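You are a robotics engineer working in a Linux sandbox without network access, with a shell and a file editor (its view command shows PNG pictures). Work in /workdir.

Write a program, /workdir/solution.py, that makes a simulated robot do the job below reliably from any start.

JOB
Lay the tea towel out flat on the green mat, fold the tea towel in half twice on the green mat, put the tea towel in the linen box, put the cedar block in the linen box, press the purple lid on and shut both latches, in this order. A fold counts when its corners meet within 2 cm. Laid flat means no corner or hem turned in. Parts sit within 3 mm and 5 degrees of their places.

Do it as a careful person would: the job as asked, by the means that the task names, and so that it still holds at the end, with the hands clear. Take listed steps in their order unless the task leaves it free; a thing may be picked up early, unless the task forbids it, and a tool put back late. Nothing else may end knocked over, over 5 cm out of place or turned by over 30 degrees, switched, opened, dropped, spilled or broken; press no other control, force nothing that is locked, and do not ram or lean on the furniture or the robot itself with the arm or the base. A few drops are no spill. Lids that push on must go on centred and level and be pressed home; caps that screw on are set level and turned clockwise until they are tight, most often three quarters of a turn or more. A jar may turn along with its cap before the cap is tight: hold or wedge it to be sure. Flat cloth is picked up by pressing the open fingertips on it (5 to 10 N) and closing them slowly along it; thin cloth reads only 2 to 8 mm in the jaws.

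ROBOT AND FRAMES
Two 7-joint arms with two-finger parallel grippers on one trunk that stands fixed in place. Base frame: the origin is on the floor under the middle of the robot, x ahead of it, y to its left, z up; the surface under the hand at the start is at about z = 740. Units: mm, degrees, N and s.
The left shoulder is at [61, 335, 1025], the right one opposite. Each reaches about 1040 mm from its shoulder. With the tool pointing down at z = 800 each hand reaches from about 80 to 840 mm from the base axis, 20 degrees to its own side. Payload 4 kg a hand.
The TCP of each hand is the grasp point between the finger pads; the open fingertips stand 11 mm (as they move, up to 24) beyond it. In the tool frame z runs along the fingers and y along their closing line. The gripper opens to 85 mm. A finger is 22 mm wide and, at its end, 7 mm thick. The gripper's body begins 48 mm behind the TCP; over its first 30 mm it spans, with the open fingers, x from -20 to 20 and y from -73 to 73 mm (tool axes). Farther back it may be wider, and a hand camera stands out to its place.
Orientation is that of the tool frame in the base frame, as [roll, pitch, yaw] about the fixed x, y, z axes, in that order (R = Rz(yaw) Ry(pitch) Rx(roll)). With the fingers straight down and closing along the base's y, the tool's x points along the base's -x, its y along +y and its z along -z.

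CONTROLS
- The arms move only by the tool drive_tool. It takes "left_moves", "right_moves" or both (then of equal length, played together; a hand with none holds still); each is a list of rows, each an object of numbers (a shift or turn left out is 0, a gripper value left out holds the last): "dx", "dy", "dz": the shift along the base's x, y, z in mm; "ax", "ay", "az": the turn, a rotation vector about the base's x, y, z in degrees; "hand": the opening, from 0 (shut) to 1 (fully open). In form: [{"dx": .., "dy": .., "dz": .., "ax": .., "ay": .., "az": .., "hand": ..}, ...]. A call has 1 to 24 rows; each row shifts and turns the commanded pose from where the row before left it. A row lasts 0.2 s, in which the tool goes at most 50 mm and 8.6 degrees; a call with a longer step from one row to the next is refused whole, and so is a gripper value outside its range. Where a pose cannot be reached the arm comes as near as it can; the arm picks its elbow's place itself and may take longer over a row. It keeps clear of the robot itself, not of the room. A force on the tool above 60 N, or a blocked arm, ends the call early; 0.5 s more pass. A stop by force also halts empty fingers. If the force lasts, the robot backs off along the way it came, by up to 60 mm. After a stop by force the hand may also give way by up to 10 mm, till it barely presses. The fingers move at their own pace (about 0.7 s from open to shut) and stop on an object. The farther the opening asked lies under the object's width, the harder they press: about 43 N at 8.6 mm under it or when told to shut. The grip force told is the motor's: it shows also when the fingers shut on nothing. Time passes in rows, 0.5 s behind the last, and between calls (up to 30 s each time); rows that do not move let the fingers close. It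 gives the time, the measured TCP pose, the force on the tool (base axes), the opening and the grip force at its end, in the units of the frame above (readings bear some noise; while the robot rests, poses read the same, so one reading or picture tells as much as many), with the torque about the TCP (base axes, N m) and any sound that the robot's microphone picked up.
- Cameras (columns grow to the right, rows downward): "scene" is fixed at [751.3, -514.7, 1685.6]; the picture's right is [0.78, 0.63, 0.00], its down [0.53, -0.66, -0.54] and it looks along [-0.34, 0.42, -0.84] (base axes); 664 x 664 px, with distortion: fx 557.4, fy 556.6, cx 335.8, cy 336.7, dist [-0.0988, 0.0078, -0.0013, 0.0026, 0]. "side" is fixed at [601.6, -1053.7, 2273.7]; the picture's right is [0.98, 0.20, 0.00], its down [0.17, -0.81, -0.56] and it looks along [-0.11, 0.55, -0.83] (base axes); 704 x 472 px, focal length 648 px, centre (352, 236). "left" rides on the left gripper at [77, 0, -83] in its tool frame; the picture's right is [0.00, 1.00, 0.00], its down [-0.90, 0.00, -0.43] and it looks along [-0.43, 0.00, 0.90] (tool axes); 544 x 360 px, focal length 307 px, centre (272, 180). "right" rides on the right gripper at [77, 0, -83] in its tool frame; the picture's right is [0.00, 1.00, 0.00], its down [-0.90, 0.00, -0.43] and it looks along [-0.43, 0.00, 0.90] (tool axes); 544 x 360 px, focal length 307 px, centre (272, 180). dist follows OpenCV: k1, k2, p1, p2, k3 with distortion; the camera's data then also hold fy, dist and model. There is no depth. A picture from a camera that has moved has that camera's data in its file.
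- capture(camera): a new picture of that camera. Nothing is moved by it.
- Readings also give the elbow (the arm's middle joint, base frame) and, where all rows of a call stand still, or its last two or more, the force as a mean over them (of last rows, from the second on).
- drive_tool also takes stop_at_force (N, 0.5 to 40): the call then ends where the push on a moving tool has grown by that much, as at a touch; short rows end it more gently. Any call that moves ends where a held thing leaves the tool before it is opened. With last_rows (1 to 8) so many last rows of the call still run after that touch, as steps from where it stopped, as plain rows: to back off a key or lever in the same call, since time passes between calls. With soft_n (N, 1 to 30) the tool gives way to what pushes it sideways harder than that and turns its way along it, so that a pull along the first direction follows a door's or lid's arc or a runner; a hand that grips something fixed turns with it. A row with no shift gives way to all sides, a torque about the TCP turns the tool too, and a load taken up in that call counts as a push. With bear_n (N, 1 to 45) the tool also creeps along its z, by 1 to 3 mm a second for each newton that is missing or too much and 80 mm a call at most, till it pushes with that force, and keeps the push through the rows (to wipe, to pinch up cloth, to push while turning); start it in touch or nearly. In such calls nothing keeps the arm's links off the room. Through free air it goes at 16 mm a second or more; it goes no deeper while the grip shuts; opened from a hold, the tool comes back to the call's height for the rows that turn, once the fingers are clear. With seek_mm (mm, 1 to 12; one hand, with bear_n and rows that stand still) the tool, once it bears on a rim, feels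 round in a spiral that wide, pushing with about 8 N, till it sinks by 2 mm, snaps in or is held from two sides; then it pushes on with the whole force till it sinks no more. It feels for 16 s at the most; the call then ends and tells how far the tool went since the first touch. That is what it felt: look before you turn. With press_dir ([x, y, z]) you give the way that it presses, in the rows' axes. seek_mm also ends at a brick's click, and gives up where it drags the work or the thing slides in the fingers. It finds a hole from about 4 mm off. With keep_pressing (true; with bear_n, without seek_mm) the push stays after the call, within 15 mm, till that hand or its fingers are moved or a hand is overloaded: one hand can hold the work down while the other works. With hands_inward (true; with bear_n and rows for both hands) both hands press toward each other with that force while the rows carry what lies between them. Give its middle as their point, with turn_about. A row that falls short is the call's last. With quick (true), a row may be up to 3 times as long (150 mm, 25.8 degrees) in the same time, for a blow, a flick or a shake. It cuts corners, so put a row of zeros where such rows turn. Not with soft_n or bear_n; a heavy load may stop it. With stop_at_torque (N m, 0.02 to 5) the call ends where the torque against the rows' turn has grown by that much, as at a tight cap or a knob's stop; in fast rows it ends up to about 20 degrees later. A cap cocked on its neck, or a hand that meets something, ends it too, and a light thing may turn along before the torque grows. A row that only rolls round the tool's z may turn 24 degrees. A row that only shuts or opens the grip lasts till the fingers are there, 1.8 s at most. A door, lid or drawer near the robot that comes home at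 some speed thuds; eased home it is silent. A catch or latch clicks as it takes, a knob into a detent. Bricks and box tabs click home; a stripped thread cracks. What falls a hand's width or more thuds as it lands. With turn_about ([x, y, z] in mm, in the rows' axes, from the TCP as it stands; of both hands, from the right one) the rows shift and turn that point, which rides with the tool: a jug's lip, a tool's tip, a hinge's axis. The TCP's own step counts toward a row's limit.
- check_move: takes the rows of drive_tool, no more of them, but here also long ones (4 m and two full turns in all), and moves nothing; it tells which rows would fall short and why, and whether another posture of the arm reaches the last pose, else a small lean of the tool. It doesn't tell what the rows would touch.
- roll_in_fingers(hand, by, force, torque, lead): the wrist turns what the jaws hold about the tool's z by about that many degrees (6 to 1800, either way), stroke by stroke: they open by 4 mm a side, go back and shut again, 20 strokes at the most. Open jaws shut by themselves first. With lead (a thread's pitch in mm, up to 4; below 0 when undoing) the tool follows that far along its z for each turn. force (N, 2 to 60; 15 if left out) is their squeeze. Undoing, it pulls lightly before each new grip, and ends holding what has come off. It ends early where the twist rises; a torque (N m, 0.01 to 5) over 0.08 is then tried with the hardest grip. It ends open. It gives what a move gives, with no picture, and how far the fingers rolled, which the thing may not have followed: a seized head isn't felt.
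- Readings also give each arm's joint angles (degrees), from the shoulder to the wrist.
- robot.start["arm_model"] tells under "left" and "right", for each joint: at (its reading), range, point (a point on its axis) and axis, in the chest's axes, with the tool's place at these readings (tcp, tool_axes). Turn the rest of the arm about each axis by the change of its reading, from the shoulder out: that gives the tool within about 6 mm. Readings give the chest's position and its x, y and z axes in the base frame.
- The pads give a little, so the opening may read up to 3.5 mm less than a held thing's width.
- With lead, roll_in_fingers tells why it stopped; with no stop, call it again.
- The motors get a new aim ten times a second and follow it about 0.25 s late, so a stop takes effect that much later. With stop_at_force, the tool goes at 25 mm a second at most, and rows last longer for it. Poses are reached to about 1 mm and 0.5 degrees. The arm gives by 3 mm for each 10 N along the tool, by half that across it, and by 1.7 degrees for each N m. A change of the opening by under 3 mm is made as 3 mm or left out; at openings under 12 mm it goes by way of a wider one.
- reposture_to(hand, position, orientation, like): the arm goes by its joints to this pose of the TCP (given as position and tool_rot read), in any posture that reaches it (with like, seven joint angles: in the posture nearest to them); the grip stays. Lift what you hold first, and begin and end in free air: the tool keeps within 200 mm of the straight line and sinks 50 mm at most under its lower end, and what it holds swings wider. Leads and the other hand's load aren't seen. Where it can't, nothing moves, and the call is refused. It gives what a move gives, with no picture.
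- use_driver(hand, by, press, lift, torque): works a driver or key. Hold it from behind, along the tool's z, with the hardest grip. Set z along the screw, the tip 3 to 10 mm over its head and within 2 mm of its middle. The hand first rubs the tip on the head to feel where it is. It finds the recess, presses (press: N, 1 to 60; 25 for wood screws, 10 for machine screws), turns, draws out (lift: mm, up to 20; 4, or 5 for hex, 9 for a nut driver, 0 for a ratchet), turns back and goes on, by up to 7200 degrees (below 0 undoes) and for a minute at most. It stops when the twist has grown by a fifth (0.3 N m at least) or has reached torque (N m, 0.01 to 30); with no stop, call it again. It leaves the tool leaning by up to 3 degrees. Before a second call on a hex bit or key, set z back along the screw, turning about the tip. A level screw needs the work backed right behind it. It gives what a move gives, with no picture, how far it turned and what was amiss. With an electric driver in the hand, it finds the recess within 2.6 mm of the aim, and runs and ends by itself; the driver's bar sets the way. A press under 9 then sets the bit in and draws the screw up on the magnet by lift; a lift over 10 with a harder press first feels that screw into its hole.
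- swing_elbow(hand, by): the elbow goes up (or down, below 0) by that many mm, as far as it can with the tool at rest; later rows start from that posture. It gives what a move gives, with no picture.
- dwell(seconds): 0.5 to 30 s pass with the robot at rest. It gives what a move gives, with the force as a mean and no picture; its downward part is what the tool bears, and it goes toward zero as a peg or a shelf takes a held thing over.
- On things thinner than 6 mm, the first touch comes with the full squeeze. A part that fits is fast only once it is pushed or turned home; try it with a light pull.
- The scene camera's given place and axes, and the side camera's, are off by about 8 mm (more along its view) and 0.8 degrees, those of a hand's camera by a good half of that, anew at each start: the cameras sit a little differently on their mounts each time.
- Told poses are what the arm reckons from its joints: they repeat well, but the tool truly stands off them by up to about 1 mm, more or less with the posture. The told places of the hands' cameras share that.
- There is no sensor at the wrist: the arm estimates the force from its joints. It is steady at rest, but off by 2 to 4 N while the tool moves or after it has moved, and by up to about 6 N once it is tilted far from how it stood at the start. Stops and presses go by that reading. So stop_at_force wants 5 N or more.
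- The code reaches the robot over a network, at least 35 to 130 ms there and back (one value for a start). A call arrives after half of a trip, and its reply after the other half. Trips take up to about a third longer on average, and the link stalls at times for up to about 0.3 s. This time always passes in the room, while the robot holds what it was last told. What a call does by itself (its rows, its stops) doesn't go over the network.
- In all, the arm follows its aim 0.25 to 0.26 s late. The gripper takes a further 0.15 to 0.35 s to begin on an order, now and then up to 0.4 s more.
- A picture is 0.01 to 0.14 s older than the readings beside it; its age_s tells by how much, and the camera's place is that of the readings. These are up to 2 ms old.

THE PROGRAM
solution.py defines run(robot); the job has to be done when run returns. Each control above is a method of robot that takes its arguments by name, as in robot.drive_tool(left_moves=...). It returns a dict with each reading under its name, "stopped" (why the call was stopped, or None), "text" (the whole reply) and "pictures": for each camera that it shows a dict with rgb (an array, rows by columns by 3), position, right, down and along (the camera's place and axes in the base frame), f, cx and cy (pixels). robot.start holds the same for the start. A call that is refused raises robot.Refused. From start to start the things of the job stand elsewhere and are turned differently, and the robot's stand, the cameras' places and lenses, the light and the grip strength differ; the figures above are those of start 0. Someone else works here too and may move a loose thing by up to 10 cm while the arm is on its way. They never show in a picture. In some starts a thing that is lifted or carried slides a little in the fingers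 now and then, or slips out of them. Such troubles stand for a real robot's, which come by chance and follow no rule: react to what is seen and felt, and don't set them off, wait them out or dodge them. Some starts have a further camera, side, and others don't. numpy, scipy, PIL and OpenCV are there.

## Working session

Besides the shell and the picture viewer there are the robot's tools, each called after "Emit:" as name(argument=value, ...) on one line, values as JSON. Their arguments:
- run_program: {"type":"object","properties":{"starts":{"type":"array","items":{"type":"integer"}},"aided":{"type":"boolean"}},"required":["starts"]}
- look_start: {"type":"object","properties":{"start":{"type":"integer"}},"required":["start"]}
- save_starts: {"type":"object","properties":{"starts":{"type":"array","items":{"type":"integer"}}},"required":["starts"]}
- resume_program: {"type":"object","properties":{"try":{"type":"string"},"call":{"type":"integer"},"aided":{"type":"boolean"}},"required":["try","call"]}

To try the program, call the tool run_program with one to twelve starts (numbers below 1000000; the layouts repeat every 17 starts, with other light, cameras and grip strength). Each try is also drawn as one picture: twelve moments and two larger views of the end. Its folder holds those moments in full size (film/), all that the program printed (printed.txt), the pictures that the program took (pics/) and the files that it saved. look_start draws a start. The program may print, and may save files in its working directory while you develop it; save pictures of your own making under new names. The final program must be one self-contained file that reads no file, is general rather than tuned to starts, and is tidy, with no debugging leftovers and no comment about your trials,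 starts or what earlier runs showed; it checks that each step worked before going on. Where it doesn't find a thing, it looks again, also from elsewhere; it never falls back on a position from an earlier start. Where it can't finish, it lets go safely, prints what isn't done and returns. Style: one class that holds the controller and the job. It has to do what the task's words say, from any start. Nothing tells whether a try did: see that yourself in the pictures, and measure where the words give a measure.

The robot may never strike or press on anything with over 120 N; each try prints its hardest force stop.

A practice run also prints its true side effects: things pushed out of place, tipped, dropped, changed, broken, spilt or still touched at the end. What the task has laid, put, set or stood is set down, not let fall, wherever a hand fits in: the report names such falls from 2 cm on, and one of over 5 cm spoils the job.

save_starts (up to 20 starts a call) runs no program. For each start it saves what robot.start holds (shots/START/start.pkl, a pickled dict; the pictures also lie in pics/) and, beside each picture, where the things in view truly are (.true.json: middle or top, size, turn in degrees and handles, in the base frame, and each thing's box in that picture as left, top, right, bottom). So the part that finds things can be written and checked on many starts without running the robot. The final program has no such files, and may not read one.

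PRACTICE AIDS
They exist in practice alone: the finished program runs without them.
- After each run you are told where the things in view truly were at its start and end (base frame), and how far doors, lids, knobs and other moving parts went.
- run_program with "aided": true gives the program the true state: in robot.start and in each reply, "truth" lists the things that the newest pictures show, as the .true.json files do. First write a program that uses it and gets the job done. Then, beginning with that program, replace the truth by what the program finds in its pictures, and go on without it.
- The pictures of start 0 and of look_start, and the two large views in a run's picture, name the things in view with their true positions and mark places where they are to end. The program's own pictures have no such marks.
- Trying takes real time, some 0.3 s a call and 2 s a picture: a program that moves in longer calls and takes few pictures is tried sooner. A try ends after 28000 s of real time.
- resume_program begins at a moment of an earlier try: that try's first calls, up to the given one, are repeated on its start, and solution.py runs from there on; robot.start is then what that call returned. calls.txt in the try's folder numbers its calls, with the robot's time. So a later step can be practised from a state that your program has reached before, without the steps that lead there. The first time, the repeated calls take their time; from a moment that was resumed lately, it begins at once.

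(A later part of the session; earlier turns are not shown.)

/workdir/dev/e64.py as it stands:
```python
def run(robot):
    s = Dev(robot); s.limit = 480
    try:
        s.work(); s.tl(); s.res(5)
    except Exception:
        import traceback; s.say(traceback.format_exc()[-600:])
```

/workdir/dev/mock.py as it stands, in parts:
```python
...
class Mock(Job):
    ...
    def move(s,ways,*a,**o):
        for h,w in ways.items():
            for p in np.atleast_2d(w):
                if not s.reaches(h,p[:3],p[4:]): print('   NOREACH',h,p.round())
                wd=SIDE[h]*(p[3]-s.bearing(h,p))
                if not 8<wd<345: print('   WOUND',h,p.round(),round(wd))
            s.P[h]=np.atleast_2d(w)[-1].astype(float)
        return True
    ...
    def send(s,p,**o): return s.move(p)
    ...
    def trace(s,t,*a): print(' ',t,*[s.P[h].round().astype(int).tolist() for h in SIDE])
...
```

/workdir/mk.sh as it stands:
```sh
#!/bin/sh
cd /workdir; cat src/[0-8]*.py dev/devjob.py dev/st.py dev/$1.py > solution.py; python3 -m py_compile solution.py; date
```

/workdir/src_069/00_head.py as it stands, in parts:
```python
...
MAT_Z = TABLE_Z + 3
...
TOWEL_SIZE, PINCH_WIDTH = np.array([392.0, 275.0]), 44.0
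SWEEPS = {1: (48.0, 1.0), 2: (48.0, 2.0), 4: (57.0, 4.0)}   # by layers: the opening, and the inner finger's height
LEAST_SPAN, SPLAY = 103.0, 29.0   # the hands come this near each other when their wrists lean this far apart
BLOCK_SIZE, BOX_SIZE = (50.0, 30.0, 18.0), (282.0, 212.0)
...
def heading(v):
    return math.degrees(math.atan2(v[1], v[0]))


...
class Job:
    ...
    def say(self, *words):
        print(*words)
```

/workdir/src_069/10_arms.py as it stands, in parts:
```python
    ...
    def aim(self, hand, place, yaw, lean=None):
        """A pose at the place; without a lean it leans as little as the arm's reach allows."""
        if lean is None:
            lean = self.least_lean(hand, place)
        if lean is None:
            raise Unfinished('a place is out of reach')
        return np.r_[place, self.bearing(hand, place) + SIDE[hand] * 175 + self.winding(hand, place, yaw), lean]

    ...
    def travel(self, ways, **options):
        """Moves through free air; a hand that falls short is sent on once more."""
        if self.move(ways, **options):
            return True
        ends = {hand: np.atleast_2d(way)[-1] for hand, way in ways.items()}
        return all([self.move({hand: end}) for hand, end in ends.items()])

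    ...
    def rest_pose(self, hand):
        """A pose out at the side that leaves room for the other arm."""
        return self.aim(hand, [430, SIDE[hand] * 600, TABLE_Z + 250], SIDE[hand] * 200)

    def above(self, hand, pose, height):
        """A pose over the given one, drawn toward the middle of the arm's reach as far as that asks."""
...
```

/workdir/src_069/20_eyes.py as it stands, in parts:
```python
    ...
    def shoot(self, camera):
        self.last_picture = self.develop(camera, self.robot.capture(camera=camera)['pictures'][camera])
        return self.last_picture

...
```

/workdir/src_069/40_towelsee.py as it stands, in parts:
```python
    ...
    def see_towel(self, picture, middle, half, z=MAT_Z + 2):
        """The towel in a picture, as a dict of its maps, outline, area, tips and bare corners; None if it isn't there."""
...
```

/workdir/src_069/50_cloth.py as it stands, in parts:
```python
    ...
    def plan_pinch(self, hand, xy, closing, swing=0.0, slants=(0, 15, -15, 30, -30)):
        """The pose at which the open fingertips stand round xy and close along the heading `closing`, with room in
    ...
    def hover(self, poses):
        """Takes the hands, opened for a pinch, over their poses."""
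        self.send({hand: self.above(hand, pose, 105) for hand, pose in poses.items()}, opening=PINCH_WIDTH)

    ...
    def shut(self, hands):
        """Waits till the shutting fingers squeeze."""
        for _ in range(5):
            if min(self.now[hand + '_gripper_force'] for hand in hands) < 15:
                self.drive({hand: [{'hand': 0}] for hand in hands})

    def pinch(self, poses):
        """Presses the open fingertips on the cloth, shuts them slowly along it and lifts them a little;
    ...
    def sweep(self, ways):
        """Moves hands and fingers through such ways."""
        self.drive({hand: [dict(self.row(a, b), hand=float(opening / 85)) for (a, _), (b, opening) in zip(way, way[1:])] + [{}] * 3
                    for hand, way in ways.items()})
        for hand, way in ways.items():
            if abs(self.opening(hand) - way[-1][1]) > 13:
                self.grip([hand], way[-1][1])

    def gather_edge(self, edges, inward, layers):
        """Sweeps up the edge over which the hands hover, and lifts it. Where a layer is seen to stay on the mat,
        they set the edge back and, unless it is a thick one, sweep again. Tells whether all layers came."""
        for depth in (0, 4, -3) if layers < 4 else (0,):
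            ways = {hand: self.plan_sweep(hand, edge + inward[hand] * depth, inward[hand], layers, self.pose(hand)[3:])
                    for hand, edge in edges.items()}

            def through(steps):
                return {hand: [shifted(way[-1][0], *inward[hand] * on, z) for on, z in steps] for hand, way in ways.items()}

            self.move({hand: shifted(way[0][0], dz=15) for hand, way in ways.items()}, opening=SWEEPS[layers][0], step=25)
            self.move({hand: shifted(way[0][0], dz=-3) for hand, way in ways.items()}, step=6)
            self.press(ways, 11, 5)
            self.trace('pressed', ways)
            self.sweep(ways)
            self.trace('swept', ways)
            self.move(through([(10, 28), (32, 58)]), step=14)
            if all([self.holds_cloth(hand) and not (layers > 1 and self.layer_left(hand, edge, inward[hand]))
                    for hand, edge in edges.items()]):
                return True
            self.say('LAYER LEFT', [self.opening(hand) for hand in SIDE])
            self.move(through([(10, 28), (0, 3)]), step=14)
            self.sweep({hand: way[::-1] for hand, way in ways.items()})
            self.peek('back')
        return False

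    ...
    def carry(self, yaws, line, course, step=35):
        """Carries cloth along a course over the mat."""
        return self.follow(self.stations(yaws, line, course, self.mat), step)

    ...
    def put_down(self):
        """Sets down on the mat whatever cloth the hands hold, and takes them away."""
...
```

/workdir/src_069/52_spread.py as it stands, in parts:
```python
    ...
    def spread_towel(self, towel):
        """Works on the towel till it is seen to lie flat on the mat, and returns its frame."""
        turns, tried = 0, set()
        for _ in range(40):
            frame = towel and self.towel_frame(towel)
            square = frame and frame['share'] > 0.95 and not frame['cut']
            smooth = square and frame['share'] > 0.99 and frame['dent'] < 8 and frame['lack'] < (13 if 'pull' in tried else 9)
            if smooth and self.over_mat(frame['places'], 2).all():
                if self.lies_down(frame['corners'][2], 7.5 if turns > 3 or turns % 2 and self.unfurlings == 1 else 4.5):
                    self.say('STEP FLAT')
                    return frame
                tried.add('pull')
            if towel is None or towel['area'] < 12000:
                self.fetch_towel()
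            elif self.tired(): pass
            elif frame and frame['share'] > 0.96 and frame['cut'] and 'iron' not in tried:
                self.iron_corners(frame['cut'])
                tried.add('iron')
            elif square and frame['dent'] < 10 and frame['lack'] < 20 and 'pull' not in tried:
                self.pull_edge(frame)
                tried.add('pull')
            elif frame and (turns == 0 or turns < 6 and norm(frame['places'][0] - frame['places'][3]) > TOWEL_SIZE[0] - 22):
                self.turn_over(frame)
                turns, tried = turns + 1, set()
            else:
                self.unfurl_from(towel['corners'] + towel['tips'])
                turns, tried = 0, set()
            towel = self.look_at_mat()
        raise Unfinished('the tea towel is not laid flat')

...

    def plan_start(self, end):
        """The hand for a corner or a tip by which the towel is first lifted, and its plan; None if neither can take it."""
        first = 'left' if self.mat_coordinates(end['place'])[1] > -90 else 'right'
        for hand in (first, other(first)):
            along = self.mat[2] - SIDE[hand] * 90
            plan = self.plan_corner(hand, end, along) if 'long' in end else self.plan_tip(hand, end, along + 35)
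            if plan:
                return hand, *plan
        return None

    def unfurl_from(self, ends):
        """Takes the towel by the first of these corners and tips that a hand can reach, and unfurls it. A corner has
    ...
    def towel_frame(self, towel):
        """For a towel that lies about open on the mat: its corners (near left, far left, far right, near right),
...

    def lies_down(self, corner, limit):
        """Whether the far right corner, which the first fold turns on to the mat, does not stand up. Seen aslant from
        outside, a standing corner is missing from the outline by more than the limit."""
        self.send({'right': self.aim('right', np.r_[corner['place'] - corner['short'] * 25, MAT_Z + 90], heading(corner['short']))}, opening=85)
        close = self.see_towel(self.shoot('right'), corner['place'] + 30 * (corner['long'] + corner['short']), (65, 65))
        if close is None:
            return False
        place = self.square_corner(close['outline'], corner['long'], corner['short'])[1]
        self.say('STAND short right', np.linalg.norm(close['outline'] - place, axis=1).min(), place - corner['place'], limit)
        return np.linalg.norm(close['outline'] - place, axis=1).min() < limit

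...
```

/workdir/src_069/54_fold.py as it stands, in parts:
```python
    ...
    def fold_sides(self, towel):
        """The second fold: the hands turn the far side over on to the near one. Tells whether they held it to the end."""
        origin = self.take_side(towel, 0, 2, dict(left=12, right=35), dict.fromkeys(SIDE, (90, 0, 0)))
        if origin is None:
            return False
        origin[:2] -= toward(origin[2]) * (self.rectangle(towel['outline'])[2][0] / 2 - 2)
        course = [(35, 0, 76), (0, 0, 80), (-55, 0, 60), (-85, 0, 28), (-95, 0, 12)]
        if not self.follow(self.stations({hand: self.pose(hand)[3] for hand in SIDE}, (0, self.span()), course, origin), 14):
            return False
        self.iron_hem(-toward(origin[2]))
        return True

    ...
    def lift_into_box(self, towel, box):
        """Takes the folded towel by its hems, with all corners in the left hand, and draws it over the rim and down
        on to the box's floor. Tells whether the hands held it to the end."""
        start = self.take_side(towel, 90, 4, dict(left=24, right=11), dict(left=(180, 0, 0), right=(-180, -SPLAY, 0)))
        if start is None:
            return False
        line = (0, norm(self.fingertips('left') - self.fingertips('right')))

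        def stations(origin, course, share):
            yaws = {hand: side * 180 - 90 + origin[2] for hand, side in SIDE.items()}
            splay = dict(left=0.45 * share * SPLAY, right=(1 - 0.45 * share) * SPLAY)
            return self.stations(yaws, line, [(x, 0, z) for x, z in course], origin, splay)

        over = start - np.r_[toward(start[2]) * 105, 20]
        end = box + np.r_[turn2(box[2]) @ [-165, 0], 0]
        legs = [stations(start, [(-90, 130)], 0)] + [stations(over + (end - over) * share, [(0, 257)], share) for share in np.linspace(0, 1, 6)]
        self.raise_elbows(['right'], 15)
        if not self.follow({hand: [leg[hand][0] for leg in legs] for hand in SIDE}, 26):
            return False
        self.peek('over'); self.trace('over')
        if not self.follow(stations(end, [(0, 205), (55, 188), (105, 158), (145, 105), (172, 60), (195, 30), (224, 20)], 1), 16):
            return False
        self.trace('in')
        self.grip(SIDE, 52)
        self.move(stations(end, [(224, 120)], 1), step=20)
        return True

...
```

```bash
cd /workdir; cat dev/mock.py | head -120; cat dev/sum.sh; cat dev/lg.sh
```

```text
import sys; sys.path.insert(0,'/workdir/dev')
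from off import *
class Mock(Job):
    def __init__(s,mat):
        Job.__init__(s,types.SimpleNamespace(start=pickle.load(open('/workdir/shots/0/start.pkl','rb')))); s.mat=np.array(mat,float); s.P={h:s.rest_pose(h) for h in SIDE}; s.log=[]; s.places['box']=s.mat+[35,-348,0]
    def pose(s,h): return s.P[h].copy()
    def move(s,ways,*a,**o):
        for h,w in ways.items():
            for p in np.atleast_2d(w):
                if not s.reaches(h,p[:3],p[4:]): print('   NOREACH',h,p.round())
                wd=SIDE[h]*(p[3]-s.bearing(h,p))
                if not 8<wd<345: print('   WOUND',h,p.round(),round(wd))
            s.P[h]=np.atleast_2d(w)[-1].astype(float)
        return True
    def drive(s,rows,**o): return True
    def send(s,p,**o): return s.move(p)
    def sweep(s,ways): s.move({h:w[-1][0] for h,w in ways.items()})
    def holds_cloth(s,h): return True
    def raise_elbows(s,*a): pass
    def layer_left(s,*a): return False
    def look_close(s,h): return s.T
    def corner_again(s,h,c,w): return c
    def draw_taut(s,l): return l
    def peek(s,t): pass
    def say(s,*a): pass
    def trace(s,t,*a): print(' ',t,*[s.P[h].round().astype(int).tolist() for h in SIDE])
def rect(j,mid,size):
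    xy=j.grid(j.mat[:2],(230,290)); c=np.all(np.abs(xy-mid)<np.array(size)/2,axis=2); o=xy[c&~ndimage.binary_erosion(c)]
    return dict(xy=xy,cloth=c,outline=o,area=c.sum(),hidden=np.zeros(len(o),bool),corners=[])
if __name__=='__main__':
  for mat in ((390,-20,0),(390,30,0),(490,-20,0),(490,30,0)):
    j=Mock(mat); j.variant=1; print(mat); j.T=rect(j,j.mat[:2]+[-72,-17-40*(mat[1]>0)],(144,204)); print(j.lift_into_box(j.T,j.mat+[35,-348,0]))
    j=Mock(mat); j.trace=lambda *a:0; j.T=rect(j,j.mat[:2]+[0,-17-40*(mat[1]>0)],(284,204)); print(j.fold_sides(j.T))
    j=Mock(mat); j.trace=lambda *a:0; j.T=rect(j,j.mat[:2]+[-8,0],(276,394)); j.turn_over(j.towel_frame(j.T)); print(j.P['left'].round())
    j=Mock(mat); j.T=rect(j,j.mat[:2]+[-8,0],(276,394)); j.shoot=lambda h: print('   ',h,j.P[h].round()); j.see_towel=lambda *a: None; j.lies_down(j.towel_frame(j.T)['corners'][2],5)
#!/bin/sh
cd /workdir; for r in $(ls -d runs/$1_start* | sort -t t -k3 -n); do echo "== ${r##*start}: $(grep -E "\] frame|STAND|covered|PULL|IRON|STEP|\] edge \[|put down|heap|RES|Error|Unfinished:|KIND|LAYER|SHORT|NOTE|CHECK" $r/log.txt | sed -E 's/\[([0-9]+)s [0-9]+r\]/\1/; s/^[0-9]+ frame \[\[.*\]\] dent ([0-9]+)\.[0-9] lack (-?[0-9]+)\.[0-9] bare .* share ([0-9]+).*/d\1 l\2 s\3/; s/^[0-9]+ PULL.*/P/; s/^[0-9]+ IRON.*/I/; s/edge \[.*/E/; s/^[0-9]+ KIND /K/; s/heap.*/heap/; s/^[0-9]+ STAND (.).* (l|r)[a-z]+ ([0-9]+).*/\1\2\3/; s/^[0-9]+ covered (l|r)[a-z]+ /c\1/; s/ done (.{7}).*/ \1/; s/(RES[0-9] \[[^]]*\]).*/\1/; s/, /,/g; s/STEP //; s/^[0-9]+ (LAYER|RES|SHORT \w+|NOTE .{30})/\1/; s/(SHORT \w+|NOTE .{30}).*/\1/; s/\.[0-9]//g' | tr '\n' '|' | cut -c1-${2:-900})"; done
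#!/bin/sh
grep -vE "TEXT|look_at |look_close" /workdir/runs/$1/log.txt | cut -d']' -f2- | sed -E 's/ j=\[[^]]*\]//g' | cut -c1-${2:-190}
```

```bash
cd /workdir; grep -h "STAND" runs/06[5-9]*/log.txt | cut -c1-120 | head -60; grep -n "lies_down\|STAND" -r src_064/*.py | head
```

```text
[264s 584r] STAND short right 5.3 [-9.0, -1.5] 4.5
[301s 671r] STAND short right 3.6 [-10.6, -0.9] 7.5
[263s 632r] STAND short right 10.1 [-3.1, 1.0] 4.5
[318s 758r] STAND short right 2.3 [-0.5, 1.6] 4.5
[263s 601r] STAND short right 4.5 [-7.0, -4.0] 4.5
[198s 583r] STAND short right 1.7 [-5.0, 0.3] 7.5
[219s 525r] STAND short right 9.2 [-6.0, -1.0] 4.5
[254s 594r] STAND short right 1.6 [-4.9, 2.4] 7.5
[160s 453r] STAND short right 1.0 [-10.0, -4.0] 7.5
[184s 541r] STAND short right 3.0 [-4.0, 0.8] 7.5
[244s 620r] STAND short right 4.5 [-13.0, -0.0] 4.5
[488s 1330r] STAND short right 11.8 [-3.3, -1.8] 4.5
[219s 510r] STAND short right 2.1 [0.9, -1.0] 7.5
[195s 517r] STAND short right 3.1 [-8.9, 0.0] 7.5
[197s 505r] STAND short right 0.1 [-7.0, 2.9] 7.5
[191s 462r] STAND short right 3.2 [-7.0, -5.0] 7.5
src_064/52_spread.py:216:                    self.say('STAND', edge, hand, gap, place - corner['place'])
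```

```bash
cd /workdir; python3 - <<'E'
import re
def sub(f,a,b):
    s=open(f).read(); assert s.count(a)==1,(f,a,s.count(a)); open(f,'w').write(s.replace(a,b))
sub('src/00_head.py','103.0, 29.0','96.0, 33.0')
sub('src/50_cloth.py',"""            self.sweep(ways)
            self.trace('swept', ways)
            self.move(through([(10, 28), (32, 58)]), step=14)
""","""            self.sweep(ways)
            self.shut(ways)
            self.trace('swept', ways)
            self.travel(through([(10, 28), (32, 58)]), step=14)
""")
sub('src/54_fold.py','dict(left=24, right=11)','dict(left=30, right=14)')
sub('src/54_fold.py','(-85, 0, 28), (-95, 0, 12)]','(-81, 0, 28), (-90, 0, 12)]')
sub('src/52_spread.py',"""                if self.lies_down(frame['corners'][2], 7.5 if turns > 3 or turns % 2 and self.unfurlings == 1 else 4.5):
""","""                lenient = turns > 3 or turns % 2 and self.unfurlings == 1
                if self.lies_down('right', frame['corners'][2], 7.5 if lenient else 3.5) and self.lies_down('left', frame['corners'][1], 9):
""")
sub('src/52_spread.py',"""            else:
                self.unfurl_from(towel['corners'] + towel['tips'])
""","""            elif towel['area'] < 0.6 * np.prod(TOWEL_SIZE) and self.is_stacked(towel) and 'shake' not in tried:
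                self.shake_out(towel)
                tried.add('shake')
            else:
                self.unfurl_from(towel['corners'] + towel['tips'])
""")
sub('src/52_spread.py',"""    def lies_down(self, corner, limit):
        \"\"\"Whether the far right corner, which the first fold turns on to the mat, does not stand up. Seen aslant from
        outside, a standing corner is missing from the outline by more than the limit.\"\"\"
        self.send({'right': self.aim('right', np.r_[corner['place'] - corner['short'] * 25, MAT_Z + 90], heading(corner['short']))}, opening=85)
        close = self.see_towel(self.shoot('right'), corner""","""    def lies_down(self, hand, corner, limit):
        \"\"\"Whether a far corner does not stand up. Seen aslant from outside, a standing corner is missing from the
        outline by more than the limit.\"\"\"
        self.send({hand: self.aim(hand, np.r_[corner['place'] - corner['short'] * 25, MAT_Z + 90], heading(corner['short']))}, opening=85)
        close = self.see_towel(self.shoot(hand), corner""")
sub('src/52_spread.py',"self.say('STAND short right', np","self.say('STAND short', hand, np")
sub('src/52_spread.py',"""    def plan_start(self, end):""","""    def is_stacked(self, towel):
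        \"\"\"Whether the towel lies in a small pile of layers.\"\"\"
        return towel['area'] < 0.33 * np.prod(TOWEL_SIZE) and not towel['hidden'].any()

    def shake_out(self, towel):
        \"\"\"Lifts a pile by its top layer, so that the towel falls open, and draws it out over the mat.\"\"\"
        pose = self.plan_pinch('left', towel['middle'], self.mat[2])
        self.say('SHAKE', towel['middle'])
        if pose is None:
            return
        self.send({'right': self.rest_pose('right')})
        self.hover({'left': pose})
        if self.pinch({'left': pose}):
            self.move({'left': self.above('left', self.pose('left'), 140)}, step=25)
            self.carry({'left': pose[3]}, (0, 0), [(20, 100, 420), (20, 180, 420), (20, 170, 350), (20, -160, 30)])
        self.put_down()

    def plan_start(self, end):""")
sub('src/52_spread.py',"elif towel['area'] < 0.6 * np.prod(TOWEL_SIZE) and self.is_stacked(towel)","elif self.is_stacked(towel)")
sub('dev/mock.py',"j.lies_down(j.towel_frame(j.T)['corners'][2],5)","j.lies_down('right',j.towel_frame(j.T)['corners'][2],5); j.lies_down('left',j.towel_frame(j.T)['corners'][1],5)\n    j=Mock(mat); j.pinch=lambda p: j.move(p); j.put_down=lambda: 0; j.shake_out(dict(middle=j.mat[:2]+[-72,-40]))")
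sub('dev/sum.sh','STAND|covered','STAND|SHAKE|covered')
E
cat dev/off.py | head -20; python3 dev/mock.py 2>&1 | tail -60
```

```text
import sys,glob,pickle,types; sys.path.insert(0,'/workdir'); sys.path.insert(0,'/workdir/dev')
from vis import *
from caps import caps
src=''.join(open(f).read() for f in sorted(glob.glob('/workdir/src/*.py')))
ns={}; exec(compile(src,'sol','exec'),ns); globals().update({k:v for k,v in ns.items() if not k.startswith('__')})
def job(start=0):
    r=types.SimpleNamespace(start=pickle.load(open(f'/workdir/shots/{start%17}/start.pkl','rb')))
    return Job(r)
def dev(j,c):
    j.now=c['last']
    for k in ('white','mount_error','mat','mat_size'):
        if c.get(k) is not None and len(c[k]): setattr(j,k,dict(c[k]) if isinstance(c[k],dict) else c[k])
    return j.develop(c['cam'],c)
def tr(c,name,top=False):
    for t in c.get('truth') or []:
        if t['name']==name and ('top' in t)==top: return t
def draw(j,p,t,z,truth=None,xy=None,label=''):
    xy=t['xy'] if t else xy
    uv=j.project(p,np.dstack([xy,np.full(xy.shape[:2],z)])).reshape(xy.shape).astype(np.float32)
    im=cv2.remap(p['rgb'],uv,None,cv2.INTER_LINEAR)
(390, -20, 0)
  pressed [277, 41, 765, 180, 0, -4] [386, 41, 768, -180, -33, -4]
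  swept [277, 16, 771, 180, 0, -5] [388, 16, 773, -180, -33, -5]
  over [260, -313, 1023, 90, 0, -15] [260, -424, 1023, -270, 0, 18]
  in [484, -313, 786, 90, 0, -15] [484, -424, 786, -270, 0, 18]
True
True
[485. 168. 885.  90.   0.   0.]
    right [ 544. -216.  833. -180.    0.    0.]
    left [544. 176. 833. 180.   0.   0.]
(390, 30, 0)
  pressed [277, 51, 765, 180, 0, -4] [386, 51, 768, -180, -33, -4]
  swept [277, 26, 771, 180, 0, -5] [388, 26, 773, -180, -33, -5]
  over [260, -263, 1023, 90, 0, -15] [260, -374, 1023, -270, 0, 18]
  in [484, -263, 786, 90, 0, -15] [484, -374, 786, -270, 0, 18]
True
True
[485. 218. 885.  90.   0.   0.]
    right [ 544. -166.  833. -180.    0.    0.]
    left [544. 226. 833. 180.   0.   0.]
(490, -20, 0)
  pressed [377, 41, 765, 180, 0, -4] [486, 41, 768, -180, -33, -4]
  swept [377, 16, 771, 180, 0, -5] [488, 16, 773, -180, -33, -5]
  over [360, -313, 1023, 90, 0, -15] [360, -424, 1023, -270, 0, 18]
  in [581, -309, 785, 90, 7, -24] [584, -424, 786, -270, 0, 18]
True
True
[585. 168. 885.  90.   0.   0.]
    right [ 644. -216.  833. -180.    0.    0.]
    left [644. 176. 833. 180.   0.   0.]
(490, 30, 0)
   NOREACH right [ 486.   51.  786. -180.  -33.   -4.]
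   NOREACH right [ 486.   51.  768. -180.  -33.   -4.]
  pressed [377, 51, 765, 180, 0, -4] [486, 51, 768, -180, -33, -4]
  swept [377, 26, 771, 180, 0, -5] [488, 26, 773, -180, -33, -5]
   NOREACH right [ 484.  -52. 1020. -200.  -31.   11.]
  over [360, -263, 1023, 90, 0, -15] [360, -374, 1023, -270, 0, 18]
  in [582, -261, 786, 90, 4, -19] [584, -374, 786, -270, 0, 18]
True
True
[585. 218. 885.  90.   0.   0.]
    right [ 644. -166.  833. -180.    0.    0.]
    left [644. 226. 833. 180.   0.   0.]
```

```bash
cd /workdir; sed 's/s.limit = 480/s.limit = 640/' dev/e64.py > dev/e70.py; ./mk.sh e70; ls runs/069_start83 | grep -v pkl
```

```text
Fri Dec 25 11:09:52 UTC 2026
calls.txt
film
film.png
log.txt
pics
printed.txt
solution.py
```

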